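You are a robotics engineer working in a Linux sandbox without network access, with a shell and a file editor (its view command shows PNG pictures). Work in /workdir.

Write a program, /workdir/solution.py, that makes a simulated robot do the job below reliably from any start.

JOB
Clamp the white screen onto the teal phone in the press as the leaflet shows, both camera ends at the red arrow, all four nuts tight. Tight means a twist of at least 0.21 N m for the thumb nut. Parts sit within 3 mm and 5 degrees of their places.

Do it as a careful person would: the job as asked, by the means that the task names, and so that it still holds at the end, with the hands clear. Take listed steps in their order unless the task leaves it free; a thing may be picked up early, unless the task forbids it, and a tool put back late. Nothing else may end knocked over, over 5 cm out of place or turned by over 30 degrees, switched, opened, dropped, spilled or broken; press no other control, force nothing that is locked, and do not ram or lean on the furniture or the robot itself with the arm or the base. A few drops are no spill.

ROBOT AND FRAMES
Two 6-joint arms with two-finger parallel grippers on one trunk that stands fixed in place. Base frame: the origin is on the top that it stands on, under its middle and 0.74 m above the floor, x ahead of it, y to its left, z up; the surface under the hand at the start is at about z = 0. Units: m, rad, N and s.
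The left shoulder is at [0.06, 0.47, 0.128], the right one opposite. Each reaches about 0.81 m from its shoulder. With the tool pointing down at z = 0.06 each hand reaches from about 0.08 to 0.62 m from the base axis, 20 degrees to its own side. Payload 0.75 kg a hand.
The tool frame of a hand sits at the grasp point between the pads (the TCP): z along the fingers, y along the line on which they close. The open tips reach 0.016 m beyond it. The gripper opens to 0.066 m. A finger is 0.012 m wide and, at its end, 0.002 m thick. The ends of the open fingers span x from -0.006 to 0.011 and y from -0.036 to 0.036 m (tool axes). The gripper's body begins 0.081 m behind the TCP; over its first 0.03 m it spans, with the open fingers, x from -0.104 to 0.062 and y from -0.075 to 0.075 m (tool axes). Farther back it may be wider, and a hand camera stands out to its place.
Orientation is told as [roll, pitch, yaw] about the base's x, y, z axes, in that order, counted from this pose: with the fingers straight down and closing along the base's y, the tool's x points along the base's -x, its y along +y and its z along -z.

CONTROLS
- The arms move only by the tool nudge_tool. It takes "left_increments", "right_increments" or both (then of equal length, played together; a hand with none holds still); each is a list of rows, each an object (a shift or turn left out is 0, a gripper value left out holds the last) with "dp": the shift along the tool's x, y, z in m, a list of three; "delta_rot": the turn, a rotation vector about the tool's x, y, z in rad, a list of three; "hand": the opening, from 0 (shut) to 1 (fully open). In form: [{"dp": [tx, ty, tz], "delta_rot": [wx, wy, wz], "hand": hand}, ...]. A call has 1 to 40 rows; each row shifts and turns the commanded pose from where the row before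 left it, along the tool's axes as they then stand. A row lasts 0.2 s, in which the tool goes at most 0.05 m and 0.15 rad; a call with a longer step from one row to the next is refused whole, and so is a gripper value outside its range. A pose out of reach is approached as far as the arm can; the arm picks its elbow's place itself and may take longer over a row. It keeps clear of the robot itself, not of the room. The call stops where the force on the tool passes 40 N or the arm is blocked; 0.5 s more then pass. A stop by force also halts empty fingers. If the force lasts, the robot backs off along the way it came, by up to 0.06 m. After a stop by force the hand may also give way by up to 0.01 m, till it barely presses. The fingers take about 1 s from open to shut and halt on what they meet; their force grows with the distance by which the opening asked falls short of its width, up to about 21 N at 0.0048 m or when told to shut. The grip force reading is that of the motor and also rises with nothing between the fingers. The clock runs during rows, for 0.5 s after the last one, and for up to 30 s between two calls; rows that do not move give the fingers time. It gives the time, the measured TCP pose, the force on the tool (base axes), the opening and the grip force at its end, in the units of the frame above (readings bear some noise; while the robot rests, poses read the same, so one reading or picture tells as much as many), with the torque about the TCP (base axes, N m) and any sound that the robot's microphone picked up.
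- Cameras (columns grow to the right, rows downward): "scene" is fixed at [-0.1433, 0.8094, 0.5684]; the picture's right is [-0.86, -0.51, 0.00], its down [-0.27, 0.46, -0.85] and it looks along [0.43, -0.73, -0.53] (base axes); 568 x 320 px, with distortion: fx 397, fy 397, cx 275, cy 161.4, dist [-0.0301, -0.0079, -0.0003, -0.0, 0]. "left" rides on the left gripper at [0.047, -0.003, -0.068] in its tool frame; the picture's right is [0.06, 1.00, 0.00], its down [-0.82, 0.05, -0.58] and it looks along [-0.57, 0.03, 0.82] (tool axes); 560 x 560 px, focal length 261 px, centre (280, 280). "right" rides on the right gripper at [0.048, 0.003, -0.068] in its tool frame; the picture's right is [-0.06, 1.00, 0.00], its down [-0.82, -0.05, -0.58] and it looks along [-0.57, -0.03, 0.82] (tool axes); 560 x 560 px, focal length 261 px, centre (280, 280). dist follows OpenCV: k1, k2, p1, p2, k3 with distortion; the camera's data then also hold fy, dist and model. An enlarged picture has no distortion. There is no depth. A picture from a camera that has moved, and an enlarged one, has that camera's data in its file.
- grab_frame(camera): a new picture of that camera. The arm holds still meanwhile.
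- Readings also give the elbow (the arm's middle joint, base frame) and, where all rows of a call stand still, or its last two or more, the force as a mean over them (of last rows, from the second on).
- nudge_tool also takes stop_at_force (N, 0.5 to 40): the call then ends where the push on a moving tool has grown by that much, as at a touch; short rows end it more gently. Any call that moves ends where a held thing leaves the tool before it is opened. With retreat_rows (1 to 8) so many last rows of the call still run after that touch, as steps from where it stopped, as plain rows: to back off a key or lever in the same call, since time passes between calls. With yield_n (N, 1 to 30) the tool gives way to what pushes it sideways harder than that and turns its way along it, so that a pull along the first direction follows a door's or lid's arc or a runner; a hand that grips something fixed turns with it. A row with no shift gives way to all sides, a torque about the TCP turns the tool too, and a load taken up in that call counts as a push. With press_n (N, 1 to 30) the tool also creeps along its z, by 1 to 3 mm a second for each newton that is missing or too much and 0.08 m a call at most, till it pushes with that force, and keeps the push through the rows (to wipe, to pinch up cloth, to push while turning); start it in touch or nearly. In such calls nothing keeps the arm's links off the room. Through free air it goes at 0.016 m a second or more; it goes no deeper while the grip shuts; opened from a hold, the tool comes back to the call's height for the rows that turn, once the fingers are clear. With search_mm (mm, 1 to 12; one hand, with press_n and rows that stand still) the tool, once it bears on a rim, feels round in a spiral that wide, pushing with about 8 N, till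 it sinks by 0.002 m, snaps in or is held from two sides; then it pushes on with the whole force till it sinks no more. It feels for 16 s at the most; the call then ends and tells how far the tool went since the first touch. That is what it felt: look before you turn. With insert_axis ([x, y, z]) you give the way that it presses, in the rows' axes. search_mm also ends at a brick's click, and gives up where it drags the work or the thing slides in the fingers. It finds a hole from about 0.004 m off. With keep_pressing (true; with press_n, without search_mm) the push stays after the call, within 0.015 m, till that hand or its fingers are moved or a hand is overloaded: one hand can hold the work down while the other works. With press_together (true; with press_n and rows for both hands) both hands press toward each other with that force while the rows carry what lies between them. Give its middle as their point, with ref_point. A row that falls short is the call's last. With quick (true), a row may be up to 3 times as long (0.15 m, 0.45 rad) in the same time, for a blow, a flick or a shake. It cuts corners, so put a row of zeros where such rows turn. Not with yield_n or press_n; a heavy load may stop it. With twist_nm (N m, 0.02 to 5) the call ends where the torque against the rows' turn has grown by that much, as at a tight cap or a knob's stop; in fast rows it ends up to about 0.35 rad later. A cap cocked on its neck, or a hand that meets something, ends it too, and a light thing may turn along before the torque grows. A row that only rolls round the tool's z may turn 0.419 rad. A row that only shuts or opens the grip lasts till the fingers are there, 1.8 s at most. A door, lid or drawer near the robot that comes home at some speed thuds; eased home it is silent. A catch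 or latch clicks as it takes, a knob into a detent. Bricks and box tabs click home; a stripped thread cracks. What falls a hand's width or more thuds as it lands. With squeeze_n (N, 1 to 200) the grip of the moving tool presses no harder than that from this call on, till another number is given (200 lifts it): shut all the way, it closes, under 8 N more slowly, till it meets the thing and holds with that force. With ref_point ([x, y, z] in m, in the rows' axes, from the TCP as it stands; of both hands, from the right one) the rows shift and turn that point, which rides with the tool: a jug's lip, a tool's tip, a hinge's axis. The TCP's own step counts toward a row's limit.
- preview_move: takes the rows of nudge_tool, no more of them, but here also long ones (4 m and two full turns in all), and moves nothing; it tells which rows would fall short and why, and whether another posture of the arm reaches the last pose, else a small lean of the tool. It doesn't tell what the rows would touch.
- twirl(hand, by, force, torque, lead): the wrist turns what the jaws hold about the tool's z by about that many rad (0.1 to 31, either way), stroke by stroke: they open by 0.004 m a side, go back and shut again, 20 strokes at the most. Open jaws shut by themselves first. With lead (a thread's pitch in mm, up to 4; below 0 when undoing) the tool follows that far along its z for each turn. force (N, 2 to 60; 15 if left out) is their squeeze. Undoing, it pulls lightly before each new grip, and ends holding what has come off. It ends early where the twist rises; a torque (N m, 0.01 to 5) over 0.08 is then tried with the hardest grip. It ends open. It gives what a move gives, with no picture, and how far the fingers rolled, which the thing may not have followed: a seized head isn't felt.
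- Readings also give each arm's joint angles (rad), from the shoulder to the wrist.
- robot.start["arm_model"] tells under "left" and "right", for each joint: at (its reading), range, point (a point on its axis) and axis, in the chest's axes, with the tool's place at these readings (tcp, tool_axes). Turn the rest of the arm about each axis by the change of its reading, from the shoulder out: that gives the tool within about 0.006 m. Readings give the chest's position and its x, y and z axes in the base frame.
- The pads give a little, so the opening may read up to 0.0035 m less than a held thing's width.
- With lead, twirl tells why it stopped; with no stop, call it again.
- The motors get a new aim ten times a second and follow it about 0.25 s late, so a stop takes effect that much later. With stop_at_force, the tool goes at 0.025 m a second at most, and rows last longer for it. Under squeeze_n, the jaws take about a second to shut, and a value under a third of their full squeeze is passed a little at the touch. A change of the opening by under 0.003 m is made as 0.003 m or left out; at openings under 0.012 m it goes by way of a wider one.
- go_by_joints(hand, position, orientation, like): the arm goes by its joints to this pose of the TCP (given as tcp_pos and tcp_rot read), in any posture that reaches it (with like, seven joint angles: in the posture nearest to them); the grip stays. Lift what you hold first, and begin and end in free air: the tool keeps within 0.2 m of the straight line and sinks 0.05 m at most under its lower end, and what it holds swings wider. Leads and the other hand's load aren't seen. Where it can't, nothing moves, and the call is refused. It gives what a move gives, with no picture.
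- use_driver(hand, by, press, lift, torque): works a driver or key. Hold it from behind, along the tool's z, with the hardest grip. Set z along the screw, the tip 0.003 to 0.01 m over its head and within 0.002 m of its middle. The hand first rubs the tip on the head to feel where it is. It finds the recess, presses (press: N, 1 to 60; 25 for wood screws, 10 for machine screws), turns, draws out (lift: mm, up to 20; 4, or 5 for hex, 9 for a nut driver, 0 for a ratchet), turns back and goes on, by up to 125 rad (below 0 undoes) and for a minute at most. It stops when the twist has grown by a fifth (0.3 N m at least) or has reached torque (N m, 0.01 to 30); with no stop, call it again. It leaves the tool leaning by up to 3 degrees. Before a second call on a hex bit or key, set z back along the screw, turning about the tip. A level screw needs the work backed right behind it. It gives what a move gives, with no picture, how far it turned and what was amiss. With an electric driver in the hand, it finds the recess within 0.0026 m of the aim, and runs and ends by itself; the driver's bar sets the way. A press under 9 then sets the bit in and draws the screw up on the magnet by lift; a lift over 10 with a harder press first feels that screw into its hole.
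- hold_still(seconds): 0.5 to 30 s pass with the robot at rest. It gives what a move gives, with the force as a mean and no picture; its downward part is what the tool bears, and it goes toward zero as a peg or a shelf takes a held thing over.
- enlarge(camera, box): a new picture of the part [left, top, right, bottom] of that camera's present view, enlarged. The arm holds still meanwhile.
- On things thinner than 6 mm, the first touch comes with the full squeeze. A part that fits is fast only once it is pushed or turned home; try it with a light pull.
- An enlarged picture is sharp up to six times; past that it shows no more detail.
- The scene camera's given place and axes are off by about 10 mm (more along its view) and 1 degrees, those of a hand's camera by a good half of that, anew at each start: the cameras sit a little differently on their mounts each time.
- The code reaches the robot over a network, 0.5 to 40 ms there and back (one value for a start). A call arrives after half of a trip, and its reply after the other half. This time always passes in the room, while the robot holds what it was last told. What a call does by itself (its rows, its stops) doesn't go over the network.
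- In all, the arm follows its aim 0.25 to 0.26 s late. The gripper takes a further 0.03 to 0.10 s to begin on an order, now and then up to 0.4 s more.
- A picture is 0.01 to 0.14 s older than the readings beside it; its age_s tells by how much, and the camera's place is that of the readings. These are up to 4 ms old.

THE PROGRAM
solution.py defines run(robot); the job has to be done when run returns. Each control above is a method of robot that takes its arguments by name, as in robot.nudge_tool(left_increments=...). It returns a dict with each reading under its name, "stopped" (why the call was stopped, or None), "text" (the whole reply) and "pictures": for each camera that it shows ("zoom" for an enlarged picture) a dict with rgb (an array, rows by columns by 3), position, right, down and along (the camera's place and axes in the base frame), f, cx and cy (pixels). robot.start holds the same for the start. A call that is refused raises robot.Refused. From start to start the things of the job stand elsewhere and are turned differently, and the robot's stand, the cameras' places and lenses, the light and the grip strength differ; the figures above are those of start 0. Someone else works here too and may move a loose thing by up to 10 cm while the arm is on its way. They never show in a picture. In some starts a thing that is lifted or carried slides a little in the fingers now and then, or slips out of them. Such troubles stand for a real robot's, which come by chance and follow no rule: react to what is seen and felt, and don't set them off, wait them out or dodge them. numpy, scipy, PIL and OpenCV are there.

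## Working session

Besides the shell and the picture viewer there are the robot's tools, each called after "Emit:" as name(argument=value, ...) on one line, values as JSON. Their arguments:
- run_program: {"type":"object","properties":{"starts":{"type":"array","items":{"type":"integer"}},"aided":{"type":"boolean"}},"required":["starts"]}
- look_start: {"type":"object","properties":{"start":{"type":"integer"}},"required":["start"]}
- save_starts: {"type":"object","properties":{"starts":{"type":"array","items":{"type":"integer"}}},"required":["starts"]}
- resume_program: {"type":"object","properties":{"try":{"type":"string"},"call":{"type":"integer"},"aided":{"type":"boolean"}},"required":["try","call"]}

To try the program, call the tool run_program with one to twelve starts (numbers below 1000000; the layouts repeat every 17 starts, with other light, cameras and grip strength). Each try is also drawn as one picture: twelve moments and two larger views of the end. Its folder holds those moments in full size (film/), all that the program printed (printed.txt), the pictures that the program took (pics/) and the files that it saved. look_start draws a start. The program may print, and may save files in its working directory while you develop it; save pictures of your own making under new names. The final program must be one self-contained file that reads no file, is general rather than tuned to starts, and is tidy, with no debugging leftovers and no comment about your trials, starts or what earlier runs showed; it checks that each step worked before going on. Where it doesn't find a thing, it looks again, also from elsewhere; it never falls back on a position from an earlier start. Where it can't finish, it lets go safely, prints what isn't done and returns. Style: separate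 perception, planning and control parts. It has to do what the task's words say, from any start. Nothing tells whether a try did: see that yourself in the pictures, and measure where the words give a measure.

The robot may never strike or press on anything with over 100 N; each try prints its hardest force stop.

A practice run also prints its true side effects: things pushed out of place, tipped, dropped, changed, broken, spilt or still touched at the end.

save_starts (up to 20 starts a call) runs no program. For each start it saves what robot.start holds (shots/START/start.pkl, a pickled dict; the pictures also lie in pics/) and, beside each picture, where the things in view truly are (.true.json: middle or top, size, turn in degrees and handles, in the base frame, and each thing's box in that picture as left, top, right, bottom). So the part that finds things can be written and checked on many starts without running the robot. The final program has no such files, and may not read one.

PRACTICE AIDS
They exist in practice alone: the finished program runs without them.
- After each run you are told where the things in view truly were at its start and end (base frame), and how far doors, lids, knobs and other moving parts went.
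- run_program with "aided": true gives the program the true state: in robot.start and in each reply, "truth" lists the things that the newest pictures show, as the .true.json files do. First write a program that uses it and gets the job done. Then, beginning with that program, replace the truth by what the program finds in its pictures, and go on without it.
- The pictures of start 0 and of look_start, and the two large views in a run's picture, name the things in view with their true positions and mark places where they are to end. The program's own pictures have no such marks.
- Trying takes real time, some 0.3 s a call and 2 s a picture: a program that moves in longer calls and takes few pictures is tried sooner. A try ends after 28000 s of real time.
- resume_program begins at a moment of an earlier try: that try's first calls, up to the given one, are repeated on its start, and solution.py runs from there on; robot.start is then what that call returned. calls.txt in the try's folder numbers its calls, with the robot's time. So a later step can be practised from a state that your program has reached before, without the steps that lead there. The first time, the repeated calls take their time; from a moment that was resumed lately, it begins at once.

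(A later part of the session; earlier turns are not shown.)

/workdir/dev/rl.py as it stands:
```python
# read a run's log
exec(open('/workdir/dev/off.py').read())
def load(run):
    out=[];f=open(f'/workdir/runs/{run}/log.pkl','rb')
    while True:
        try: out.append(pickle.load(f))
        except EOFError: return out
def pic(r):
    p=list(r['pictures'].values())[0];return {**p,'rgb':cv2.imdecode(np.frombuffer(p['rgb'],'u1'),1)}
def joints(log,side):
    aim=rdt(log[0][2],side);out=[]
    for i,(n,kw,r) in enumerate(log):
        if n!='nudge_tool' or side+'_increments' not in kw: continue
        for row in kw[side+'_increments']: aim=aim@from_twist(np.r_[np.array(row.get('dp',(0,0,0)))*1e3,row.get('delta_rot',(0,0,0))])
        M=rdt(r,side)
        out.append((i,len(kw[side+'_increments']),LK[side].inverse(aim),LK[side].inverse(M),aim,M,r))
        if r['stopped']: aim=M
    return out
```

```bash
cd /workdir && cat src/f_control.py; sed -n 1,330p src/g_job.py
```

```text
# ======================================================================================
# Control
# ======================================================================================

def tool_reading(reply, side):
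    turn = Rotation.from_euler("xyz", reply[side + "_tcp_rot"]).as_matrix()
    return pose(1000 * np.array(reply[side + "_tcp_pos"]), turn @ FINGERS_DOWN)


def camera_reading(picture):
    left, _, right = np.linalg.svd(np.c_[picture["right"], picture["down"], picture["along"]])
    return pose(1000 * np.array(picture["position"]), left @ right)


class Stopped(Trouble):
    """A move ended early."""


class Arm:
    """Moves one arm to true poses in spite of the friction in its soft joints.

    A joint comes to rest short of its aim by its friction band, so each is aimed that much
    beyond its goal, and higher by what it gives under the `load`. The robot takes only steps from
    its last aim, which it does not report; `aim` is the estimate of that, with the variance
    `doubt` for each joint.
    """

    BANDS = np.array([0.003, 0.007, 0.008, 0.003, 0.004, 0.005])
    BANDS_PER_TORQUE = np.array([0.0015, 0, 0, 0])
    GIVE_PER_TORQUE = np.array([0.0042, 0.006, 0.015, 0.015])

    def __init__(self, robot, side, calibration):
        self.robot, self.side, self.calibration = robot, side, calibration
        self.linkage = calibration.linkages[side]
        self.reply = self.q = self.gap = self.aim = self.doubt = None
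        self.load = 0.0
        self.read(robot.start)
        self.take_aim_as_reached()

    def read(self, reply):
        self.reply = reply
        self.q = self.linkage.inverse(tool_reading(reply, self.side))
        self.gap = 1000 * reply[self.side + "_finger_gap"]

    def take_aim_as_reached(self):
        self.aim, self.doubt = self.linkage.forward(self.q), np.full(6, 0.01 ** 2)

    def tool(self):
        return self.calibration.tool(self.side, self.q)

    def lead(self):
        return self.linkage.inverse(self.aim) - self.q

    def joints(self, tool):
        q = self.calibration.joints(self.side, tool)
        if q is None:
            raise Trouble(f"a pose is out of the {self.side} arm's reach")
        return q

    def send(self, rows, **options):
        for first in range(0, len(rows), 40):
            self.read(self.robot.nudge_tool(**{self.side + "_increments": rows[first:first + 40]},
                                            **options))
            if self.reply["stopped"] or "out of reach" in self.reply["text"]:
                self.take_aim_as_reached()
                raise Stopped(self.reply["stopped"] or "the arm fell short")

    def rows_to(self, q):
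        """The rows that take the aim straight to these joint angles."""
        aim = self.linkage.forward(q)
        shift, turn = aim[:3, 3] - self.aim[:3, 3], to_twist(inv(self.aim) @ aim)[3:]
        count = int(np.ceil(max(norm(shift) / 48, norm(turn) / 0.145, 1)))
        axes = [self.aim[:3, :3] @ cv2.Rodrigues(turn * k / count)[0] for k in range(count)]
        self.aim = aim
        return [{"dp": (shift @ axis / count / 1000).tolist(), "delta_rot": (turn / count).tolist()}
                for axis in axes]

    def friction(self, q):
        """The middle and the half width of the range of leads in which each joint stays put."""
        loaded = self.linkage.gravity_torques(q, (0, 0, 0, self.load))
        total = loaded + self.linkage.gravity_torques(q)
        return (np.r_[0, -self.GIVE_PER_TORQUE * loaded, 0],
                self.BANDS + np.r_[0, self.BANDS_PER_TORQUE * abs(total), 0])

    def lead_for(self, path):
        """The lead that brings the joints to the last of these angles, and which of them move."""
        middle, bands = self.friction(path[-1])
        ways = path[-1] - np.array([*path[::-1], self.q])
        heading = np.array([way[np.argmax(abs(way) > 2 * band) or -1]
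                            for way, band in zip(ways.T, bands)])
        moving = abs(heading) > 0.001
        return np.where(moving, middle + bands * np.sign(heading),
                        self.lead().clip(middle - bands, middle + bands)), moving

    def follow(self, path, gap=None, touching=False, **options):
        """Passes through these joint angles and comes to rest at the last.

        In free air the slack is taken up first, so that all joints set off together.
        """
        start, (lead, moving) = self.q, self.lead_for(path)
        leads = [self.lead_for(path[:k + 1])[0] for k in range(len(path))]
        aims = list(np.add(path, leads))
        if not touching and abs(leads[0] - self.lead()).max() > 0.012:
            aims.insert(0, start + leads[0])
        rows = [row for q in aims for row in self.rows_to(q)] + [{}]
        if gap is not None:
            rows[0]["hand"] = gap / WIDE_OPEN
        self.send(rows, **options)
        if not touching:
            middle, bands = self.friction(self.q)
            slid = moving & (abs(self.q - start) > 0.004)
            self.doubt += (0.00015 * norm((path[-1] - start) * (10, 20, 20, 10, 10, 10)) + 0.001) ** 2
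            gain = np.where(slid, self.doubt / (self.doubt + (0.0012 + 0.2 * bands) ** 2), 0)
            likely = self.lead() - gain * (self.lead() - lead)
            self.aim = self.linkage.forward(self.q + likely.clip(middle - 1.8 * bands, middle + 1.8 * bands))
            self.doubt *= 1 - gain

    def glide(self, tool, step=12.0, **options):
        """Goes straight to a pose, by about `step` for each row."""
        start = self.tool()
        shift, turn = (tool - start)[:3, 3], to_twist(inv(start) @ tool)[3:]
        count = int(np.ceil(max(norm(shift) / step, norm(turn) / 0.1, 1)))
        self.follow([self.joints(shifted(start @ from_twist(np.r_[0, 0, 0, share * turn]), share * shift))
                     for share in np.linspace(0, 1, count + 1)[1:]], **options)

    def approach(self, tool, tolerance):
        """Comes down to a pose from above, anew while it ends farther off to a side than that."""
        for attempt in range(4):
            if attempt or norm((self.tool() - tool)[:3, 3] / (4, 4, 14)) > 1:
                self.glide(raised(tool, 8))
            self.glide(tool, 4.0)
            if norm((self.tool() - tool)[:2, 3]) < tolerance * (1 + attempt / 5):
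                return

    def haul(self, tools):
        """Takes the hand through these poses against a load, aiming farther ahead while it lags."""
        ahead = np.zeros(3)
        for tool in (*tools, *[tools[-1]] * 12):
            self.follow([self.joints(shifted(tool, ahead))], touching=True)
            lag = (tool - self.tool())[:3, 3]
            if tool is tools[-1] and norm(lag[:2]) < 2:
                return
            ahead += lag * min(0.5, 4 / norm(lag))

    def roll(self, angle, pitch=0.0, **options):
        """Turns the last joint alone, and follows a thread of this pitch along its axis."""
        angle = np.clip(self.q[5] + angle, -2.95, 2.95) - self.q[5]
        count, sink = int(abs(angle) / 0.4) + 1, pitch * angle / TURN
        self.aim = self.aim @ level_pose(0, 0, sink, angle)
        row = {"dp": [0, 0, sink / count / 1000], "delta_rot": [0, 0, angle / count]}
        self.send([row] * count + [{}], **options)

    def twist(self):
        """The torque with which the last joint turns the hand on, in N m."""
        return -tool_reading(self.reply, self.side)[:3, 2] @ self.reply[self.side + "_ft_torque"]

    def lift(self, height, step=12.0, **options):
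        """Goes straight up by that much, or as far as the arm reaches."""
        for share in (1, 0.8, 0.6, 0.4):
            tool = raised(self.tool(), share * height)
            q = self.calibration.joints(self.side, tool)
            if q is not None and q[2] > Linkage.ELBOW_BEND + 0.2:
                return self.glide(tool, step, **options)
        raise Trouble(f"the {self.side} arm cannot lift its hand")

    def feel_in(self, width, force):
        """Feels in a spiral for the opening under what the hand holds; True if it sank in."""
        down = (self.tool()[:3, :3].T @ (0, 0, -1)).tolist()
        try:
            self.send([{}] * 3, press_n=force, search_mm=width, insert_axis=down)
        except Stopped as stop:
            return "sank" in str(stop)
        self.take_aim_as_reached()
        return False

    def relax(self):
        """Takes the strain out of the joints, so that the hand stops leaning on what it holds."""
        self.send(self.rows_to(self.q) + [{}])

    def set_gap(self, gap, **options):
        self.send([{"hand": float(np.clip(gap / WIDE_OPEN, 0, 1))}, {}], **options)

    def picture(self, box=None):
        """A view from the hand's camera at rest, enlarged to a box of pixels if one is given."""
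        self.send([{}])
        if box is None:
            picture = self.robot.grab_frame(camera=self.side)["pictures"][self.side]
        else:
            picture = self.robot.enlarge(camera=self.side, box=box)["pictures"]["zoom"]
        return View(picture, self.side, self.q, self.gap)


# ======================================================================================
# The job
# ======================================================================================

OUTLOOKS = ((15, 360, 250, -5), (50, 380, 250, 0), (78, 330, 250, -10), (70, 160, 220, -20),
            (10, 160, 220, -20))
# Readings of the wrist's twist, which hold up to 0.07 N m of the joint's own friction.
SNUG, TIGHT, TIGHT_AIM = 0.18, 0.31, 0.40
SLIPPING = 24.3
PARKED = (-5, 250, 220, 0)
PRESS_VIEWS = ((230, 0.0, 0.0), (210, 1.3, 0.0), (210, 2.4, 0.1), (250, 0.0, 0.4),
               (210, -1.3, 0.0), (210, -2.4, 0.1), (190, 0.5, 0.2))
SEARCH_VIEWS = ((230, 0.0, 0.0), (210, 1.8, 0.0), (210, -1.8, 0.0))


class Job:
    def __init__(self, robot):
        start = robot.start
        self.lenses = {side: start["pictures"][side] for side in SHOULDERS}
        self.calibration = Calibration(
            {side: Linkage(shoulder) for side, shoulder in SHOULDERS.items()},
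            {side: inv(tool_reading(start, side)) @ camera_reading(lens)
             for side, lens in self.lenses.items()})
        self.world = World(self.calibration)
        self.planner = Planner(self.world)
        self.arms = {side: Arm(robot, side, self.calibration) for side in SHOULDERS}
        self.parked = set()
        self.arm = self.arms["left"]
        self.snug, self.tight = set(), set()
        self.unchecked = None

    # ---- Getting about and looking ----------------------------------------------------

    def use(self, side):
        """Makes this arm the working one, and takes the other out of its way."""
        for other in self.arms:
            if other != side:
                self.park(other)
        self.arm = self.arms[side]
        self.parked.discard(side)
        return self.arm

    def park(self, side):
        if side not in self.parked:
            self.arm = self.arms[side]
            self.travel(self.planner.outlook(side, *PARKED))
            self.parked.add(side)

    def travel(self, q, gap=None):
        arm = self.arm
        path = self.planner.route(arm.side, arm.q, q, max(arm.gap, gap or 0))
        if path is None:
            raise Trouble(f"the {arm.side} arm has no clear way")
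        arm.follow(path, gap=gap)

    def look(self, points=None):
        """A view, enlarged about these points of the base frame if any are given."""
        arm, box = self.arm, None
        if points is not None:
            lens = self.lenses[arm.side]
            seen = transform(inv(arm.tool() @ self.calibration.mount(arm.side)), points)
            pixels = seen[:, :2] / seen[:, 2:].clip(10) * lens["f"] + (lens["cx"], lens["cy"])
            full = lens["rgb"].shape[0]
            size = int(max(np.ptp(pixels, axis=0).max() + 40, full / 4))
            if size < 0.85 * full:
                corner = (pixels.min(0) + pixels.max(0) - size) / 2
                left, top = corner.clip(0, full - size).astype(int).tolist()
                box = [left, top, left + size, top + size]
        return self.world.prepare(arm.picture(box))

    def views_of(self, target, viewpoints=PRESS_VIEWS):
        """Takes the working arm round a point, and yields a view from each side."""
        for viewpoint in viewpoints:
            q = self.planner.viewpoint(self.arm.side, target, *viewpoint)
            if q is not None:
                self.travel(q, WIDE_OPEN)
                yield self.look()

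    def views_of_press(self):
        return self.views_of(transform(self.calibration.press(), BASE.middle))

    def survey(self):
        """Calibrates both arms against the press, and maps the table."""
        world, views = self.world, []
        for side in self.arms:
            arm, own = self.use(side), []
            for outlook in OUTLOOKS:
                self.travel(self.planner.outlook(side, *outlook))
                own.append(arm.picture())
            world.table_colours[side] = table_colour_of(
                own, [self.calibration.camera(view) for view in own])
            for view in own[:3]:
                world.learn_mount(view)
            views += [world.prepare(view) for view in own]
        if not world.find_press(views):
            raise Trouble("the press is not to be seen")
        for view in [view for view in views if world.sight_press(view) is None]:
            world.sight_press(view)
        world.find_arrow(views)
        world.find_leaflet(views)
        for side in reversed(self.arms):
            self.use(side)
            for view in self.views_of_press():
                world.sight_press(view)
                views.append(view)
        if not world.find_arrow(views):
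            raise Trouble("the press's red arrow is not to be seen")
        world.find_leaflet(views)
        world.find_mat(views)
        for kind in (PLATE, *FLATS, *SMALL):
            world.scan(views, kind)

    def close_look(self, part):
        """Measures how a loose part lies in an enlarged view; False if it is not there."""
        around = transform(part.place, part.kind.outline)
        if part.fallen():
            around = np.r_[around - 8, around + 8]
        return self.world.examine(self.look(around), part)

    def take_stock(self, view, kind):
        """Brings the things of a kind, and all small things, up to date; new ones get a close look."""
        world, known = self.world, list(self.world.parts)
        for other in dict.fromkeys((kind, *SMALL)):
            world.scan([view], other)
        for part in [part for part in world.parts if part not in known]:
            note("NEW", part.kind.name, part.place[:3, 3])
            if not self.close_look(part):
                world.parts.remove(part)

    def find_fallen(self, view, kind):
        """Looks closer wherever a view suggests a fallen thing, and takes in the first found."""
        for place in self.world.suspects(view, kind):
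            part = Part(kind, place)
            note("suspect", kind.name, place[:3, 3])
            if self.close_look(part) and self.world.adopt(part):
                if part.seat is not None and kind is not NUT:
                    self.unchecked = part
                return

    def search(self, kind):
        """Looks all over the table for a thing of this kind, beginning under the hand."""
        near = self.arm.tool()[:2, 3]
        spots = np.r_[[near], grid((60, 220, 380, 540), range(-560, 561, 160))]
        spots = spots[np.argsort(norm(spots - near, axis=1))]
        for viewpoint, spot in [*itertools.product(SEARCH_VIEWS[:1], spots[:5]),
                                *itertools.product(SEARCH_VIEWS[1:], spots[:1]),
                                *itertools.product(SEARCH_VIEWS[:1], spots[5:]),
                                *itertools.product(SEARCH_VIEWS[1:2], spots[1:])]:
            self.use("left" if spot[1] > 0 else "right")
            for view in self.views_of(np.r_[spot, 0], [viewpoint]):
                note("search", kind.name, spot)
                self.take_stock(view, kind)
                if self.world.missing(kind):
                    self.find_fallen(view, kind)
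            if not self.world.missing(kind):
                return
        raise Trouble(f"a {kind.name} is nowhere to be seen")

    def check_press(self):
        """Finds the press again after work that may have shifted it."""
        self.calibration.loosen_press(2, 0.012)
        for k, view in enumerate(self.views_of_press()):
            before = self.calibration.press()
            if self.world.sight_press(view) is not None:
                note("check press", error(self.calibration.press(), before), truth("base"))
                return
            self.calibration.loosen_press(5 * 1.6 ** k, 0.04 * 1.2 ** k)
        raise Trouble("the press is no longer to be seen")

    def drag_press(self, side, grasp, places):
        """Takes the bare press by a stud and draws it through these poses."""
        arm = self.use(side)
        self.travel(arm.joints(raised(places[0] @ grasp, 45)), STUD_OPEN)
        arm.glide(self.press_from_here() @ grasp, 6.0)
        arm.set_gap(0, squeeze_n=200)
        with suppress(Stopped):
            arm.haul([place @ grasp for place in places[1:]])
        arm.relax()
        arm.set_gap(STUD_OPEN)
        self.calibration.loosen_press(4, 0.07, min(
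            places, key=lambda place: norm((place @ grasp - arm.tool())[:2, 3])))
        arm.lift(45)
        self.check_press()

    def draw_in_press(self):
        """Slides the press a little toward the arms while one of its studs is hard to reach."""
        home = self.calibration.press()
        for _ in range(3):
            plan = self.planner.stretch(self.calibration.press()) > EASY_REACH and self.planner.drag(home)
            note("stretch", self.planner.stretch(self.calibration.press()), error(self.calibration.press(), home), plan and (plan[0], len(plan[2])))
            if not plan:
                return
            self.drag_press(*plan)

    # ---- Taking and putting -----------------------------------------------------------

    def take(self, plan):
        """Picks the plan's part up; False if it turned out to lie elsewhere."""
        arm, world, part = self.arm, self.world, plan.part
        kind, grip, planned = part.kind, GRIPS[part.kind], part.place

        def as_planned():
            change = to_twist(inv(planned) @ part.place)
            note("change", change[:3], np.degrees(change[3:]))
            return (part in world.parts and norm(change[:3]) < 12 and norm(change[3:]) < 0.3
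                    and self.planner.clearance(footed(kind, part.place) @ plan.grasp,
                                               grip.width + grip.spare, [part]) > 0)
        rise = rise_over(kind, part.place)
        self.travel(arm.joints(raised(part.place @ plan.grasp, rise)), WIDE_OPEN)
        self.take_stock(self.look(), kind)
        if part.fallen() and not self.close_look(part):
            world.parts.remove(part)
        if not as_planned():
            return False
        top = transform(part.place, kind.shape.corners)[:, 2].max()
        ready = min(top - tips_of(part.place @ plan.grasp) + 10, rise)
        arm.glide(raised(part.place @ plan.grasp, ready))
        if not self.close_look(part):
            world.parts.remove(part)
        if not as_planned():
            arm.lift(rise - ready + 10)
            return False
        target = part.place @ plan.grasp
        arm.set_gap(grip.width + grip.spare)
        if norm((arm.tool() - target)[:2, 3]) > 2.0:
            arm.glide(raised(target, ready - 5))
        for _ in range(3):
            arm.glide(target, 6.0)
            miss = (inv(target) @ arm.tool())[:3, 3]
            if miss[2] > -2.2 and (kind is not NUT or abs(miss[0]) < 1.2):
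                break
        note("take", kind.name, "at", part.place[:3, 3], "err", error(arm.tool(), target))
        hold = inv(arm.tool()) @ part.place
        arm.set_gap(0, squeeze_n=grip.squeeze)
        if not self.grips(kind):
            raise Trouble(f"the fingers did not close on the {kind.name}")
        hold[1, 3] = inv(plan.grasp)[1, 3]
        part.hold, arm.load = hold, grip.weight
        arm.lift(rise)
        self.check_hold()
        return True

    def grips(self, kind):
        return -5 < self.arm.gap - GRIPS[kind].width < 2.5

    def check_hold(self):
        """Measures how the carried part sits in the fingers."""
        part = self.world.carried()
        before = part.hold
        around = transform(self.arm.tool() @ part.hold, part.kind.outline)
        if not self.grips(part.kind) or not any(self.world.sight_held(self.look(points))
                                                for points in (around, None)):
            raise Trouble(f"the {part.kind.name} is not as it should be in the fingers")
        note("hold", error(part.hold, before), "gap", self.arm.gap, "SLID" if norm((part.hold - before)[:3, 3]) > 2 else "")

    def release(self):
        part = self.world.carried()
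        self.arm.load = 0.0
        self.arm.relax()
        self.arm.set_gap(GRIPS[part.kind].width + 7)
        part.hold = None

    def put_down(self, goal):
        """Sets the carried part down on the table."""
        arm, part = self.arm, self.world.carried()
        kind, rise = part.kind, rise_over(part.kind, goal)
        self.travel(arm.joints(raised(goal @ inv(part.hold), rise)))
        with suppress(Trouble):
            self.check_hold()
        target = goal @ inv(part.hold)
        arm.glide(raised(target, 12))
        arm.glide(raised(target, -1), 4.0, touching=True)
        place = arm.tool() @ part.hold
        part.place = kind.set_at(np.r_[kind.foot(place)[:2], kind.bottom(goal)], at_rest(kind, place[:3, :3]))
        note("put down", kind.foot(part.place), part.place[2, :3], error(arm.tool(), target))
        self.release()
        arm.lift(rise)

    # ---- Fitting ----------------------------------------------------------------------

    def press_from_here(self):
        press = self.world.sight_press(self.look())
        note("press", press is not None and error(press, self.calibration.press()))
        return self.calibration.press() if press is None else press

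    def check_fit(self, seat):
        """Makes sure that the carried part can go into its seat as it is held."""
        part = self.world.carried()
        tool = footed(part.kind, self.calibration.press() @ seat) @ inv(part.hold)
        if self.planner.clearance(tool, self.arm.gap) < -1.0:
            raise Trouble(f"as the {part.kind.name} is held, the fingers do not fit into the press")
        if part.kind is NUT and (norm(part.hold[:2, 3]) > 2.8 or tilt_of(part.hold) < np.pi - 0.06):
            raise Trouble("the nut sits askew in the fingers")

    def line_up(self, seat):
        """Brings the carried part close over its seat; returns the tool's pose with it seated."""
        arm, part = self.arm, self.world.carried()
        kind, grip = part.kind, GRIPS[part.kind]
        press, entry = self.calibration.press(), max(grip.entry, -grip.tips)
        aside = pose((-15 if kind is NUT else 0, 0, 0))
        self.check_fit(seat)
        self.travel(arm.joints(raised(press @ seat @ inv(part.hold), rise_over(kind, seat)) @ aside))
        note("arrived", error(arm.tool(), raised(press @ seat @ inv(part.hold), rise_over(kind, seat)) @ aside), "bend", arm.q[2] - 0.196)
        self.check_hold()
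        if kind is not PLATE:
            press = self.press_from_here()
        if kind is NUT:
            seen = self.world.sight_stud(self.look(transform(press @ seat, kind.outline)), seat)
            note("stud", seen is not None and error(seen, press))
            press = press if seen is None else seen
        elif kind is not PLATE:
            arm.glide(raised(press @ seat @ inv(part.hold), entry + 11))
            press = self.press_from_here()
            self.check_hold()
        self.check_fit(seat)
        target = press @ seat @ inv(part.hold)
        note("ready", error(arm.tool(), target), part.hold[:3, 3])
        arm.approach(raised(target, entry + 4), 1.0)
        note("above", error(arm.tool(), target))
        return target

    def lay_in(self, seat):
        """Lowers a flat part between the blocks until the fingertips meet what lies under it."""
        arm, target = self.arm, self.line_up(seat)
        arm.glide(raised(target, max(seat[2, 3] - tips_of(target), 0) + 0.5), 4.0, touching=True)
        note("down", error(arm.tool(), target))

    def slide_in(self, seat):
```

```bash
cd /workdir && sed -n 330,700p src/g_job.py; cat dev/hooks.py dev/t2.py
```

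```text
    def slide_in(self, seat):
        """Lowers a block into its pocket, or a sleeve or the plate onto the studs."""
        arm, kind = self.arm, self.world.carried().kind
        entry = GRIPS[kind].entry

        def height():
            return (arm.tool() - target)[2, 3]
        for _ in range(3):
            target = self.line_up(seat)
            arm.glide(raised(target, entry - 9), 3.0, touching=True)
            note("try", error(arm.tool(), target))
            if height() < entry - 2.5 or arm.feel_in(3, 6):
                note("in", error(arm.tool(), target))
                if height() > 1.5:
                    arm.glide(raised(target, -1), 4.0, touching=True)
                note("down", error(arm.tool(), target))
                if height() > 1.8 and kind is PLATE:
                    arm.feel_in(3, 6)
                    note("felt", error(arm.tool(), target))
                return
            arm.lift(entry + 14 - height())
        raise Trouble(f"the {kind.name} does not go into its seat")

    def fit(self, seat):
        """Puts the carried part into its seat, and sees to it that it lies there."""
        part = self.world.carried()
        (self.lay_in if part.kind in FLATS else self.slide_in)(seat)
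        self.release()
        part.seat, self.unchecked = seat, part
        self.calibration.loosen_press(0.5, 0.004)
        self.arm.lift(rise_over(part.kind, seat))

    def inspections(self, part):
        """Yields a fitted part's pose in the frame of its seat, as one view after another has it."""
        world, kind = self.world, part.kind
        here = [] if kind is PLATE else [self.look()]
        for view in itertools.islice(itertools.chain(here, self.views_of_press()), 4):
            press = self.calibration.press() if kind is PLATE else world.sight_press(view)
            if press is None:
                self.calibration.loosen_press(3, 0.03)
                continue
            seat = press @ part.seat
            sighting = world.sight(view, kind, [seat], spread(1, 1, 0.015, kind.spin(1)), [part])
            if sighting is None or sighting.support < 0.8:
                heights = np.linspace(0, GRIPS[kind].entry, 3)
                sighting = best_of([sighting, world.sight(
                    view, kind, [raised(seat, height) for height in heights],
                    spread(2.5, 2.5, min(0.15, 5 / kind.radius), kind.spin(3)), [part])])
            note("RESULT", kind.name, show(sighting), sighting and error(sighting.place, seat))
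            if sighting:
                yield inv(seat) @ sighting.place

    def settle(self, part):
        """Pushes a fitted part home where it stands proud; one that is out of its seat is loose."""
        kind, grip = part.kind, GRIPS[part.kind]
        spots = np.c_[grip.pushes, np.full(len(grip.pushes), PLATE_THICKNESS if kind is PLATE else kind.height)]
        for pushes_left in reversed(range({SLEEVE: 1, PLATE: 3}.get(kind, 4))):
            offset = None
            for offset in itertools.islice(self.inspections(part), 2):
                proud = (transform(offset, spots) - spots)[:, 2]
                astray = norm(offset[:2, 3]) > 2.8 or kind.period and abs(yaw_of(offset)) > 0.08
                if not astray and proud.max() < (7 if kind is SLEEVE else 2.2):
                    self.unchecked = None
                    return
            if offset is None:
                self.world.parts.remove(part)
                break
            place = self.world.place_of(part) @ offset
            if astray or not pushes_left or kind is PLATE and proud.min() > grip.entry - 4:
                part.place, part.seat = settled(kind, place), None
                break
            self.push(transform(place, spots[proud.argmax()]), proud.max(), part)
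        self.unchecked = None
        raise Trouble(f"the {kind.name} is not in its seat")

    def push(self, point, depth, part):
        """Pushes a point of a part down with the shut fingertips."""
        choice = self.planner.push(point, [part])
        if choice is None:
            return
        arm, tool = self.use(choice[0]), choice[1]
        note("PUSH", point, depth)
        self.travel(arm.joints(raised(tool, 45)), 0)
        arm.glide(raised(tool, 5))
        with suppress(Stopped):
            arm.glide(raised(tool, -depth - (10 if part.kind is PLATE else 6)), 3.0, touching=True)
        note("pushed", error(arm.tool(), tool))
        arm.glide(raised(tool, 45))
        arm.set_gap(WIDE_OPEN)

    # ---- The nuts ---------------------------------------------------------------------

    def start_nut(self, seat):
        """Sets the carried nut on its stud and turns it until the thread holds it."""
        arm, nut, press = self.arm, self.world.carried(), self.calibration.press()
        turning = self.planner.turning(arm.side, raised(press @ seat, GRIPS[NUT].entry))
        if turning is None:
            raise Trouble("the hand has no room to turn the nut")
        tool, low, high = turning
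        seat = level_pose(*seat[:3, 3], yaw_of(inv(press) @ tool @ level_pose(0, 0, 0, low) @ nut.hold))
        for _ in range(3):
            target = self.line_up(seat)
            arm.glide(raised(target, GRIPS[NUT].entry - 5), 3.0, touching=True)
            note("down", error(arm.tool(), target))
            if (arm.tool() - target)[2, 3] > GRIPS[NUT].entry + 5:
                raise Trouble("something is in the nut's way")
            nut.seat = raised(seat, GRIPS[NUT].entry)
            arm.roll(high - arm.q[5])
            arm.glide(raised(arm.tool(), 5), 3.0, touching=True)
            self.check_hold()
            height = (arm.tool() @ nut.hold - press @ seat)[2, 3]
            note("started", height, truth("nut", arm.tool()[:3, 3]))
            if height < GRIPS[NUT].entry + 0.8:
                nut.place = levelled(arm.tool() @ nut.hold)
                return self.release()
            nut.seat = None
            arm.lift(12)
        raise Trouble("the nut does not take the thread")

    def straddle(self, nut, stroke):
        """Sets the open fingers round a nut on its stud, with room for a stroke if there is any.

        A snug nut is taken with the middle of the pads, any other on the hand's axis. Returns
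        the angle by which the hand can then turn.
        """
        arm, world = self.arm, self.world
        arm.set_gap(NUT_OPEN)
        turning = self.planner.turning(arm.side, world.place_of(nut))
        if turning is None:
            raise Trouble("the hand has no room to turn the nut")
        _, low, high = turning
        start = max(low, min(arm.q[5], high - stroke))
        astray = (nut.place - arm.tool())[:3, 3] * (1, 1, 0)
        if norm(astray) > 4:
            arm.glide(shifted(arm.tool(), astray), 4.0)
        arm.roll(start - arm.q[5])
        setback = pose((-PAD_CENTRE, 0, 1) if nut in self.snug else (0, 0, 0))
        for _ in range(4):
            if not any(world.sight_nut(self.look(points), nut)
                       for points in (transform(nut.place, NUT.outline), None)):
                raise Trouble("the nut is not to be seen on its stud")
            target = min((nut.place @ grasp @ setback for grasp in grasps(NUT, 0, 0)),
                         key=lambda tool: abs(arm.joints(tool)[5] - start - 0.1))
            miss = (arm.tool() - target)[:3, 3]
            note("nut", "z %.2f" % nut.place[2, 3], miss, truth("nut", nut.place[:3, 3]))
            if norm(miss[:2]) < 1.5 and -1.8 < miss[2] < 2.0:
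                break
            arm.glide(target, 4.0)
            arm.relax()
        arm.roll(arm.joints(target)[5] - arm.q[5])
        return high - arm.q[5]

    def tighten(self, room):
        """Turns the gripped nut on in steps until it is tight or the pads slip on it.

        Returns the highest twist that lasted over two steps.
        """
        arm = self.arm
        end, step, narrowest, twists, most = arm.q[5] + room, 0.04, arm.gap, [0.0], 0.0
        while arm.q[5] < end and most < TIGHT_AIM and SLIPPING < arm.gap < narrowest + 0.75:
            arm.roll(step, PITCH)
            if not self.grips(NUT):
                raise Trouble("the nut has slipped from the fingers")
            twists.append(arm.twist())
            most, narrowest = max(most, np.mean(twists[-2:])), min(narrowest, arm.gap)
            step = 0.035 if twists[-1] > SNUG else min(1.5 * step, 0.13)
            if most > SNUG:
                end = min(end, arm.q[5] + (1.0 if most < TIGHT else 0.25))
            note("twist %.2f idle 0 q6 %.3f gap %.1f" % (twists[-1], arm.q[5], arm.gap), truth("nut", arm.tool()[:3, 3]))
        return most

    def fasten(self, nut):
        """Spins a started nut down with a light grip, and tightens it with the hardest."""
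        arm = self.arm

        def free_turn():
            return 0 if nut in self.snug else max(nut.seat[2, 3] - NUT_SEAT - 0.6, 0) / PITCH * TURN
        for _ in range(20):
            room = self.straddle(nut, 2.0 if nut in self.snug else free_turn() + 3.5)
            spinning = free_turn() > 1
            arm.set_gap(0, squeeze_n=11 if spinning else 200)
            if not self.grips(NUT):
                raise Trouble("the fingers did not close on the nut")
            if spinning:
                with suppress(Stopped):
                    arm.roll(min(room, free_turn()), PITCH, twist_nm=0.1)
                continue
            twist = self.tighten(room)
            arm.relax()
            note("TWIST", twist)
            if twist > SNUG:
                self.snug.add(nut)
            if twist >= TIGHT:
                self.tight.add(nut)
                arm.set_gap(NUT_OPEN)
                arm.lift(25)
                return self.check_press()
        raise Trouble("the nut does not get tight")

    def go_to_nut(self, nut):
        """Brings an open hand down round a nut on its stud."""
        for _ in range(2):
            place = self.world.place_of(nut)
            side = self.planner.turner(place)
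            if side is None:
                raise Trouble("no arm has room to turn the nut")
            arm = self.use(side)
            tool, low, high = self.planner.turning(side, place)
            tool = tool @ level_pose(0, 0, 0, max(low, min(0, high - 3.5)))
            self.travel(arm.joints(raised(tool, 25)), NUT_OPEN + 6)
            if self.world.sight_nut(self.look(transform(place, NUT.outline)), nut):
                arm.glide(shifted(tool, (nut.place - place)[:3, 3]), 6.0)
                return arm.relax()
            self.check_press()
        self.world.parts.remove(nut)
        raise Trouble("a nut is missing from its stud")

    # ---- The order of work ------------------------------------------------------------

    def let_go(self):
        """Sets down what the working hand carries, if it can, and lifts the open hand clear."""
        arm, world, part = self.arm, self.world, self.world.carried()
        if part:
            with suppress(Trouble):
                arm.set_gap(0)
        for _ in range(3):
            if world.carried() and part.seat is None and arm.gap > 3:
                with suppress(Trouble):
                    place = arm.tool() @ part.hold
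                    arm.lift(max(rise_over(part.kind, np.eye(4)) + 15 - place[2, 3], 5), 6.0)
                    goal = self.planner.resting_place(arm.side, part, arm.tool())
                    if goal is not None:
                        return self.put_down(goal)
        if world.carried():
            part.place, part.hold, arm.load = arm.tool() @ part.hold, None, 0.0
            if part.seat is None and arm.gap < 3:
                world.parts.remove(part)
        with suppress(Trouble):
            arm.relax()
            arm.set_gap(arm.gap + 8)
            arm.lift(max(130 - arm.tool()[2, 3], 10))

    def fit_one(self, kind, seats):
        """Brings one thing of a kind to one of these seats, or a step nearer to that."""
        plan = self.planner.fitting(self.world.loose(kind), seats)
        if plan is None:
            self.world.forget(kind)
            raise Trouble(f"no arm can bring a {kind.name} to its seat")
        note("PLAN", kind.name, plan.side, "cost %.2f" % plan.cost, "tilt %.0f" % np.degrees(np.pi - tilt_of(plan.grasp)), "seat" if plan.seat is not None else "table", plan.goal[:2, 3])
        self.planner.failures.append((plan.side, plan.part.place @ plan.grasp))
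        self.use(plan.side)
        if kind is PLATE and plan.seat is not None and not overlaps(kind, plan.part.place, plan.goal):
            self.travel(self.arm.joints(raised(plan.goal @ plan.grasp, 45)), WIDE_OPEN)
            self.calibration.loosen_press(2, 0.01)
            self.press_from_here()
        if self.take(plan):
            if plan.seat is None:
                self.put_down(plan.goal)
            elif kind is NUT:
                self.start_nut(plan.seat)
                self.fasten(plan.part)
            else:
                self.fit(plan.seat)
            checkpoint(self)
        self.planner.failures.pop()

    def advance(self, kind):
        """Does the next thing that the parts of a kind need."""
        world = self.world
        if self.unchecked:
            self.settle(self.unchecked)
            checkpoint(self)
        elif world.missing(kind):
            self.search(kind)
        elif kind is NUT:
            self.advance_nuts()
        else:
            self.fit_one(kind, world.free_seats(kind))

    def done(self, kind):
        if kind is NUT:
            return len(self.tight) == 4
        return not self.unchecked and not self.world.free_seats(kind)

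    def advance_nuts(self):
        """Does the next thing that the nuts need."""
        world, press = self.world, self.calibration.press()
        slack = [nut for nut in world.fitted(NUT) if nut not in self.tight]
        seats = [seat for seat in world.free_seats(NUT) if self.planner.turner(press @ seat)]
        if slack:
            self.go_to_nut(slack[0])
            self.fasten(slack[0])
        elif seats:
            self.fit_one(NUT, seats)
        else:
            raise Trouble("a stud is out of both arms' reach")

    def complete(self, kind):
        """Works on the parts of a kind until they are done, recovering from what goes wrong."""
        misses = 0
        for _ in range(16 + 7 * len(seats_of(kind))):
            if self.done(kind):
                return
            fitted = len(self.world.fitted()) + len(self.tight) - bool(self.unchecked)
            try:
                self.advance(kind)
            except Trouble as trouble:
                note("TROUBLE", trouble)
                misses += 1
                if misses == 8:
                    raise
                self.let_go()
                if misses % 2 == 0:
                    with suppress(Trouble):
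                        self.check_press()
                if misses == 4:
                    self.world.forget(kind)
            if len(self.world.fitted()) + len(self.tight) - bool(self.unchecked) > fitted:
                misses = 0
        if not self.done(kind):
            raise Trouble("the work does not get on")

    def work(self):
        world = self.world
        if not world.has_press:
            self.survey()
            checkpoint(self)
        if not world.fitted():
            self.draw_in_press()
        for kind in (BLOCK, *FLATS, SLEEVE, PLATE):
            self.complete(kind)
        for _ in range(2):
            self.tight = set()
            self.complete(NUT)
        for side in self.arms:
            self.park(side)
        note("DONE")


def run(robot):
    Job(robot).work()


# ---- development hooks ----
import time, pickle, io, os, sys, traceback, base64, zlib
np.set_printoptions(precision=2, suppress=True, linewidth=200)
_LOG = []
_STATE = {"calls": 0, "time": 0.0, "out": None}


def note(*args):
    print("[%d %.0fs]" % (_STATE["calls"], _STATE["time"]), *[round(float(a), 2) if isinstance(a, float) else a for a in args], file=_STATE["out"] or sys.stdout, flush=True)


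def show(s):
    return 'None' if s is None else 'sup %.2f col %.2f seen %.2f' % (s.support, s.colour, s.seen)


def error(a, b):
    return np.r_[(a - b)[:3, 3], np.degrees(Rotation.from_matrix(a[:3, :3] @ b[:3, :3].T).as_rotvec())]


class _Pickler(pickle.Pickler):
    def persistent_id(self, obj):
        if isinstance(obj, Kind):
            return obj.name
        if isinstance(obj, _Recorder):
            return "robot"
        if isinstance(obj, type) and obj in (Job, Arm, World, Planner, Calibration, Linkage, Part, Transfer):
            return "class " + obj.__name__
        if isinstance(obj, np.ndarray) and obj.ndim == 3 and obj.dtype == np.uint8:
            return "rgb %d" % obj.shape[0]


def dump_job(job):
    f = io.BytesIO()
    _Pickler(f, 2).dump(job)
    return f.getvalue()


def load_job(data, robot):
    class U(pickle.Unpickler):
        def persistent_load(self, name):
            if name == "robot":
                return robot
            if name.startswith("class "):
                return globals()[name[6:]]
            if name.startswith("rgb "):
                return np.zeros((int(name[4:]),) * 2 + (3,), np.uint8)
            return [k for k in list(globals().values()) if isinstance(k, Kind) and k.name == name][0]
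    job = U(io.BytesIO(data)).load()
    job.world.fixtures = dict(job.world.fixtures)
    return job


def checkpoint(job):
    if _STATE["out"]:
        open("ck_%d.pkl" % _STATE["calls"], "wb").write(dump_job(job))
    note("checkpoint")


def _slim(r):
    r = dict(r)
    r["pictures"] = {k: {**p, "rgb": cv2.imencode(".png", p["rgb"])[1].tobytes()} for k, p in (r.get("pictures") or {}).items()}
    return r


class _Recorder:
    def __init__(self, robot):
        self._robot, self.start, self.Refused = robot, robot.start, robot.Refused
        self._file = open("log.pkl", "wb")
        pickle.dump(("start", {}, _slim(robot.start)), self._file)

    def __getattr__(self, name):
        def call(**kw):
            _STATE["calls"] += 1
            r = getattr(self._robot, name)(**kw)
            _STATE["time"] = r.get("time", _STATE["time"])
            if r.get("truth"):
                _STATE["truth"] = r["truth"]
            pickle.dump((name, kw, _slim(r)), self._file)
            self._file.flush()
            odd = [l for l in r["text"].split("\n") if any(w in l for w in ("sound", "reach", "left the")) and "stopped in" not in l]
            if odd or r["stopped"]:
                note("ODD", name, r["stopped"], odd)
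            return r
        return call


_RESUME = None


def _main(job):
    job.work()


def run(robot):
    _STATE["out"] = open("out.txt", "w")
    robot = _Recorder(robot)
    began = time.time()
    try:
        if _RESUME:
            _STATE["calls"] = _RESUME[0]
            job = load_job(zlib.decompress(base64.b64decode(_RESUME[1])), robot)
        else:
            job = Job(robot)
        _main(job)
    except Exception:
        note(traceback.format_exc())
        print(traceback.format_exc().strip().split("\n")[-1])
    note("end; real %.0f s, cpu %.0f s" % (time.time() - began, time.process_time()))


def truth(name, near=None):
    T = [t for t in _STATE.get("truth", []) if name in t["name"]]
    if near is not None:
        T.sort(key=lambda t: norm(np.array(t["centre"]) * 1e3 - near))
    return [(np.array(t["centre"]) * 1e3, t["yaw"], t["tilt"], t["foot_top_z"]) for t in T[:1]]


def brief(r):
    return [l for l in r["text"].split("\n") if not l.startswith(("left", "right_tcp", "right_joint", "right_elbow", "right_wrist", "right_f", "right_g", "chest", "time"))]
Arm.load = 0.0
Job.unchecked = None


_DROPS = None
_plain_travel = Job.travel


def _travel(self, q, gap=None):
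    part, arm = self.world.carried(), self.arm
    todo = [d for d in _DROPS if part and d[0] is part.kind and not part.fallen()]
    if not todo:
        return _plain_travel(self, q, gap)
    _DROPS.remove(todo[0])
    if todo[0][1] is None:
        return _plain_travel(self, q, gap)
    path = self.planner.route(arm.side, arm.q, q, arm.gap)
    arm.follow(path[:max(1, int(round(todo[0][1] * len(path))))])
    place = arm.tool() @ part.hold
    arm.set_gap(GRIPS[part.kind].width + 4)
    arm.hold = None
    arm.set_gap(GRIPS[part.kind].width + 8)
    arm.set_gap(0)
    note("INJECTED", part.kind.name, todo[0][1], place[:3, 3], "in press frame", (inv(self.calibration.press()) @ place)[:3, 3])
    raise Stopped("injected drop")


Job.travel = _travel


def _main(job):
    global _DROPS
    if _DROPS is None:
        rng = np.random.default_rng(int(abs(job.arms["left"].q.sum() * 1e6)) + int(job.lenses["left"]["rgb"].sum()))
        kinds = [BLOCK, SLEEVE, NUT, (*FLATS, PLATE)[rng.integers(6)]]
        _DROPS = []
        for kind in kinds:
            if kind in SMALL:
                _DROPS += [(kind, None)] * int(rng.integers(4))
            _DROPS.append((kind, min(1.0, rng.uniform(0, 1.25))))
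        note("DROPS", [(k.name, f) for k, f in _DROPS])
    job.work()
```

```bash
cd /workdir && ls runs | tail -12; cat tmp/r.sh tmp/o.sh; cat dev/ck.py dev/ed.py; bash tmp/r.sh $(ls runs | grep 035_start17) | cut -c1-170 | head -70
```

```text
030_start15
030_start16
031_start11
032_start11
033_start11
034_start11
035_start17
035_start22
035_start24
035_start27
035_start29
035_start32
#!/bin/bash
# recovery view
/workdir/tmp/o.sh $1 ${2:-0} ${3:-9999} | grep -v -E "change|checkpoint|\] hold|\] take|\] twist|\] nut z|\] press|ready|above|arrived|\] down|\] try|\] in |RESULT|stud|check press|DOUBT" | sed 's/np.float64//g' | cut -c1-125
#!/bin/bash
# o.sh RUN first last [grep]
grep -v "ODD nudge_tool None" /workdir/runs/$1/out.txt | awk -F'[][ ]' -v a=$2 -v b=$3 '$2>=a && $2<=b' | grep -E "${4:-.}" | sed 's/array//g;s/  */ /g;s/(the readings.*//;s/; the commanded.*//' | cut -c1-140
exec(open('/workdir/dev/rl.py').read())
exec(open('/workdir/dev/hooks.py').read())
def job_at(run,n): return load_job(open(f'/workdir/runs/{run}/ck_{n}.pkl','rb').read(),None)
import re
_logs={}
def offset(run):
    m=re.findall(r'_RESUME = \((\d+)',open(f'/workdir/runs/{run}/solution.py').read());return int(m[0]) if m else 0
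def entry(run,call):
    if run not in _logs: _logs.clear();_logs[run]=load(run),offset(run)
    log,off=_logs[run];return log[min(call-off,len(log)-1)]
def view_at(run,call,world=None):
    while entry(run,call)[0] not in('grab_frame','enlarge'): call-=1
    n,kw,r=entry(run,call);a=kw['camera'];k=call
    while a+'_tcp_pos' not in entry(run,k)[2]: k-=1
    p=entry(run,k)[2];v=View(pic(r),a,LK[a].inverse(rdt(p,a)),p[a+'_finger_gap']*1e3)
    return world.prepare(v) if world else v
def job_before(run,call):
    ns=sorted(int(re.findall(r'ck_(\d+)',f)[0]) for f in glob.glob(f'/workdir/runs/{run}/ck_*.pkl'))
    return job_at(run,max([n for n in ns if n<=call] or ns[:1]))
def sub(path, old, new, n=1):
    s=open(path).read(); assert s.count(old)>=1,(path,old); open(path,'w').write(s.replace(old,new,n))
def between(path,a,b,new):
    s=open(path).read(); i=s.index(a); j=s.index(b,i); open(path,'w').write(s[:i]+new+s[j:])
A,B,P,W,L,C,J=['/workdir/src/'+n+'.py' for n in ('a_geometry','b_things','c_perception','d_world','e_planning','f_control','g_job')]
[0 0s] DROPS [('corner block', None), ('corner block', None), ('corner block', 0.8278983838994649), ('sleeve', None), ('sleev
[57 92s] stretch 556.95 [0. 0. 0. 0. 0. 0.] False
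[57 92s] PLAN corner block left cost 0.15 tilt 0 seat [377.4 93.38]
[88 145s] PLAN corner block right cost 0.33 tilt 0 seat [366.06 -21.85]
[121 188s] PLAN corner block right cost 1.16 tilt 18 seat [416.59 -27.27]
[137 220s] TROUBLE injected drop
[144 230s] search corner block [423.79 -46.9 ]
[144 230s] suspect corner block [386. 4. 14.]
[146 232s] FOUND sup 0.88 col 1.00 seen 1.00 (([386.32, 0.4 , 17.51]), ([ 0.02, -0.03, -1. ]))
[146 232s] PLAN corner block right cost 1.89 tilt 143 table [ 348.18 -400. ]
[151 258s] FOUND sup 0.77 col 1.00 seen 1.00 (([384.6 , -1.81, 15.25]), ([-0.03, -0.06, -1. ]))
[154 276s] FOUND sup 0.89 col 1.00 seen 1.00 (([384.61, -2.11, 15.57]), ([ 1. , -0.05, -0.01]))
[155 295s] PLAN corner block right cost 4.95 tilt 53 table [ 358.96 -401.8 ]
[160 299s] FOUND sup 0.85 col 1.00 seen 1.00 (([384.68, -0.92, 12.24]), ([ 1. , -0.01, -0.03]))
[160 299s] PLAN corner block right cost 1.18 tilt 18 seat [416.59 -27.27]
[189 347s] TROUBLE no arm can bring a corner block to its seat
[195 357s] search corner block [417.35 -28.88]
[195 357s] suspect corner block [418. -26. 14.]
[197 359s] suspect corner block [370. -22. 14.]
[199 360s] suspect corner block [390. 8. 14.]
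[201 362s] FOUND sup 0.90 col 1.00 seen 1.00 (([386.08, 0.15, 17.41]), ([ 0.03, -0.02, -1. ]))
[201 362s] PLAN corner block right cost 1.96 tilt 143 table [ 348.18 -400. ]
[206 387s] FOUND sup 0.75 col 1.00 seen 1.00 (([385.05, -1.63, 16. ]), ([-0. , 0.01, -1. ]))
[209 405s] FOUND sup 0.93 col 1.00 seen 1.00 (([386.41, -0.84, 14.73]), ([0.14, 0.99, 0.06]))
[210 422s] TROUBLE no arm can bring a corner block to its seat
[219 436s] search corner block [379.35 -1.39]
[219 436s] suspect corner block [392. 6. 14.]
[221 438s] FOUND sup 0.84 col 1.00 seen 1.00 (([386.13, 0.05, 17.11]), ([ 0.03, -0.03, -1. ]))
[221 438s] PLAN corner block right cost 2.07 tilt 143 table [ 348.18 -400. ]
[226 462s] FOUND sup 0.78 col 1.00 seen 1.00 (([386.27, -1.83, 16.86]), ([-0.02, -0.08, -1. ]))
[229 478s] FOUND sup 0.96 col 1.00 seen 1.00 (([385.71, -1.95, 15.79]), ([ 1. , 0.06, -0. ]))
[230 494s] PLAN corner block right cost 2.39 tilt 102 table [ 194. -190.39]
[235 505s] FOUND sup 0.59 col 1.00 seen 1.00 (([385.9 , 0.22, 15.82]), ([ 1. , -0.06, -0. ]))
[238 522s] search corner block [385.54 -0.61]
[238 522s] suspect corner block [392. 6. 14.]
[240 524s] FOUND sup 0.85 col 1.00 seen 1.00 (([386.22, 0.54, 17.23]), ([ 0.03, -0.03, -1. ]))
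[240 524s] PLAN corner block right cost 2.10 tilt 143 table [ 348.18 -400. ]
[245 548s] PLAN corner block right cost 7.51 tilt 180 table [ 200. -180.]
[250 554s] FOUND sup 0.66 col 1.00 seen 1.00 (([384.26, -1.15, 16.69]), ([-0.02, 0. , -1. ]))
[253 572s] FOUND sup 0.73 col 1.00 seen 1.00 (([384.49, -1.18, 16.95]), ([ 0. , 0.01, -1. ]))
[264 607s] put down [ 201.02 -179.24 0. ] [ 0. -0. -1.] [ 1.05 0.74 -0.42 0.16 0.14 -0.36]
[267 611s] PLAN corner block right cost 1.55 tilt 143 table [ 348.18 -400. ]
[272 616s] FOUND sup 0.82 col 1.00 seen 1.00 (([ 200.88, -178.87, 0.63]), ([-0.01, -0.03, -1. ]))
[275 632s] FOUND sup 1.00 col 1.00 seen 1.00 (([ 200.54, -178.98, -2.79]), ([ 0.04, 1. , -0.06]))
[276 650s] PLAN corner block right cost 2.86 tilt 53 table [261.04 -41.8 ]
[295 673s] put down [260.39 -39.24 0. ] [-0. 0. 1.] [ 0.36 0.74 -0.46 0.16 -0.14 -0.17]
[298 677s] PLAN corner block left cost 1.32 tilt 18 seat [427.82 88.13]
[306 701s] search corner block [257.72 -38.97]
[306 701s] NEW corner block [261.73 -40.86 0. ]
[308 704s] FOUND sup 0.88 col 1.00 seen 1.00 (([263.61, -40.29, -0.98]), ([-0.06, 0.99, -0.16]))
[308 704s] PLAN corner block right cost 1.71 tilt 62 table [ 336.09 -400. ]
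[311 727s] NEW thumb nut [188.58 -72.6 0. ]
[315 730s] FOUND sup 0.81 col 1.00 seen 1.00 (([263.06, -41.69, -2.05]), ([ 0.01, 0.99, -0.15]))
[329 770s] put down [ 341.03 -398.73 0. ] [0. 0. 1.] [ 0.98 1.24 2.71 0.22 -0.54 0.29]
[332 774s] PLAN corner block right cost 0.19 tilt 0 table [200. 0.]
[338 787s] FOUND sup 0.93 col 1.00 seen 1.00 (([ 335.2 , -394.41, -0.84]), ([ 0., -1., -0.]))
[339 807s] PLAN corner block right cost 1.76 tilt 53 table [261.04 -41.8 ]
[358 839s] put down [261.21 -39.48 0. ] [-0. -0. 1.] [ 1.19 0.49 0.68 0.24 -0.03 -0.21]
[361 843s] PLAN corner block left cost 0.66 tilt 0 seat [427.82 88.13]
[374 866s] TROUBLE as the corner block is held, the fingers do not fit into the press
[381 873s] put down [259.58 -40.68 -0. ] [-0. 0. 1.] [ 0.52 0.3 1.87 0.03 -0.05 -0.3 ]
[384 878s] PLAN corner block right cost 0.14 tilt 0 table [200. 0.]
[388 890s] NEW corner block [223.14 7.72 0. ]
[390 892s] PLAN corner block left cost 0.11 tilt 0 seat [427.82 88.13]
[427 941s] PLAN silicone pad left cost 1.94 tilt 12 seat [397.2 33.63]
[456 976s] PLAN phone left cost 1.02 tilt 6 seat [396.57 33.93]
[493 1023s] PUSH [412. -9.95 34.84] 6.84
[496 1030s] pushed [ 0.67 0.81 -5.65 0.47 -0.47 0. ]
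[500 1035s] PLAN bezel left cost 0.95 tilt 12 seat [397.3 33.7]
[530 1069s] PLAN screen left cost 1.01 tilt 6 seat [397.13 33.77]
```

```bash
cd /workdir && bash tmp/r.sh 035_start22 690 790 | cut -c1-150 | head -40; cat tmp/v.py
```

```text
[690 1273s] search sleeve [380. 80.]
[690 1273s] NEW sleeve [442.7 86.23 0. ]
[692 1275s] FOUND sup 0.96 col 0.77 seen 1.00 (([448.31, 82.59, 0.21]), ([-1. , -0.02, 0. ]))
[692 1275s] PLAN sleeve left cost 0.18 tilt 96 table [174.75 189.09]
[695 1280s] NEW sleeve [536.17 9.65 0. ]
[697 1282s] FOUND sup 0.47 col 0.75 seen 0.70 (([543.44, 9.48, -0.42]), ([0.02, 0.01, 1. ]))
[713 1303s] put down [180.32 178.81 0. ] [-0.01 1. -0. ] [ 0.33 -1.15 -0.03 -0.26 0.1 -0.44]
[716 1308s] PLAN sleeve right cost 2.31 tilt 47 table [ 218.18 -180. ]
[722 1320s] FOUND None None
[726 1334s] search sleeve [185.11 169.05]
[726 1334s] NEW sleeve [180.58 178.07 0. ]
[728 1336s] FOUND sup 0.95 col 1.00 seen 1.00 (([180.64, 178.72, 0.75]), ([-1. , 0.09, -0.01]))
[728 1336s] PLAN sleeve right cost 2.30 tilt 47 table [ 218.18 -180. ]
[734 1351s] FOUND None None
[738 1366s] search sleeve [184.39 170.57]
[738 1366s] NEW sleeve [180.48 178.02 0. ]
[740 1367s] FOUND sup 0.96 col 1.00 seen 1.00 (([180.71, 178.7 , 0.21]), ([-1., 0., -0.]))
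[740 1367s] PLAN sleeve right cost 2.29 tilt 47 table [ 218.18 -180. ]
[746 1383s] FOUND None None
[750 1397s] search sleeve [184.8 172.37]
[750 1397s] NEW sleeve [177.82 183.1 0. ]
[752 1399s] FOUND sup 0.99 col 1.00 seen 1.00 (([180.71, 178.77, 0.68]), ([-1. , -0.04, 0. ]))
[752 1399s] PLAN sleeve right cost 2.30 tilt 47 table [ 218.18 -180. ]
[758 1414s] FOUND None None
[762 1428s] search sleeve [184.98 172.28]
[762 1428s] suspect sleeve [181.3 176. 0. ]
[764 1430s] FOUND sup 0.93 col 1.00 seen 1.00 (([180.65, 178.86, 0.2 ]), ([-1., -0., -0.]))
[764 1430s] PLAN sleeve right cost 2.30 tilt 47 table [ 218.18 -180. ]
[770 1445s] FOUND None None
[774 1460s] search sleeve [181.81 172.56]
[774 1460s] NEW sleeve [177.82 182.85 0. ]
[776 1461s] FOUND sup 0.94 col 1.00 seen 1.00 (([180.59, 178.8 , 0.43]), ([-1. , -0.08, -0.01]))
[776 1461s] PLAN sleeve right cost 2.30 tilt 47 table [ 218.18 -180. ]
[782 1476s] FOUND None None
[786 1490s] search sleeve [180.77 168.3 ]
[786 1490s] NEW sleeve [180.88 177.79 0. ]
[788 1492s] FOUND sup 0.94 col 1.00 seen 1.00 (([180.47, 178.68, 0.53]), ([-1. , -0.07, 0.01]))
[788 1492s] PLAN sleeve right cost 2.30 tilt 47 table [ 218.18 -180. ]
# v.py RUN ncols size idx...   (idx = call number as in out.txt; shows the last picture at or before it)
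exec(open('/workdir/dev/rl.py').read())
import re
run=sys.argv[1];log=load(run);off=int(re.findall(r'\[(\d+) ',open(f'/workdir/runs/{run}/out.txt').readline())[0]) if '_RESUME = (' in open(f'/workdir/runs/{run}/solution.py').read() else 0
if off: off=int(re.findall(r'_RESUME = \((\d+)',open(f'/workdir/runs/{run}/solution.py').read())[0])
S=int(sys.argv[3]);ims=[]
for a in sys.argv[4:]:
    i=min(int(a)-off,len(log)-1)
    while not log[i][2]['pictures']: i-=1
    im=cv2.resize(np.ascontiguousarray(pic(log[i][2])['rgb'][::-1,::-1]),(S,S),interpolation=cv2.INTER_AREA);im=(255*(im/255)**.8).astype('u1')
    cv2.putText(im,str(i+off),(5,25),0,0.8,(255,0,0),2);ims.append(im)
montage(ims,int(sys.argv[2]))
```

```bash
cd /workdir && python tmp/v.py 035_start22 3 480 719 720 722 726 728 734
```

```text
(no output)
```

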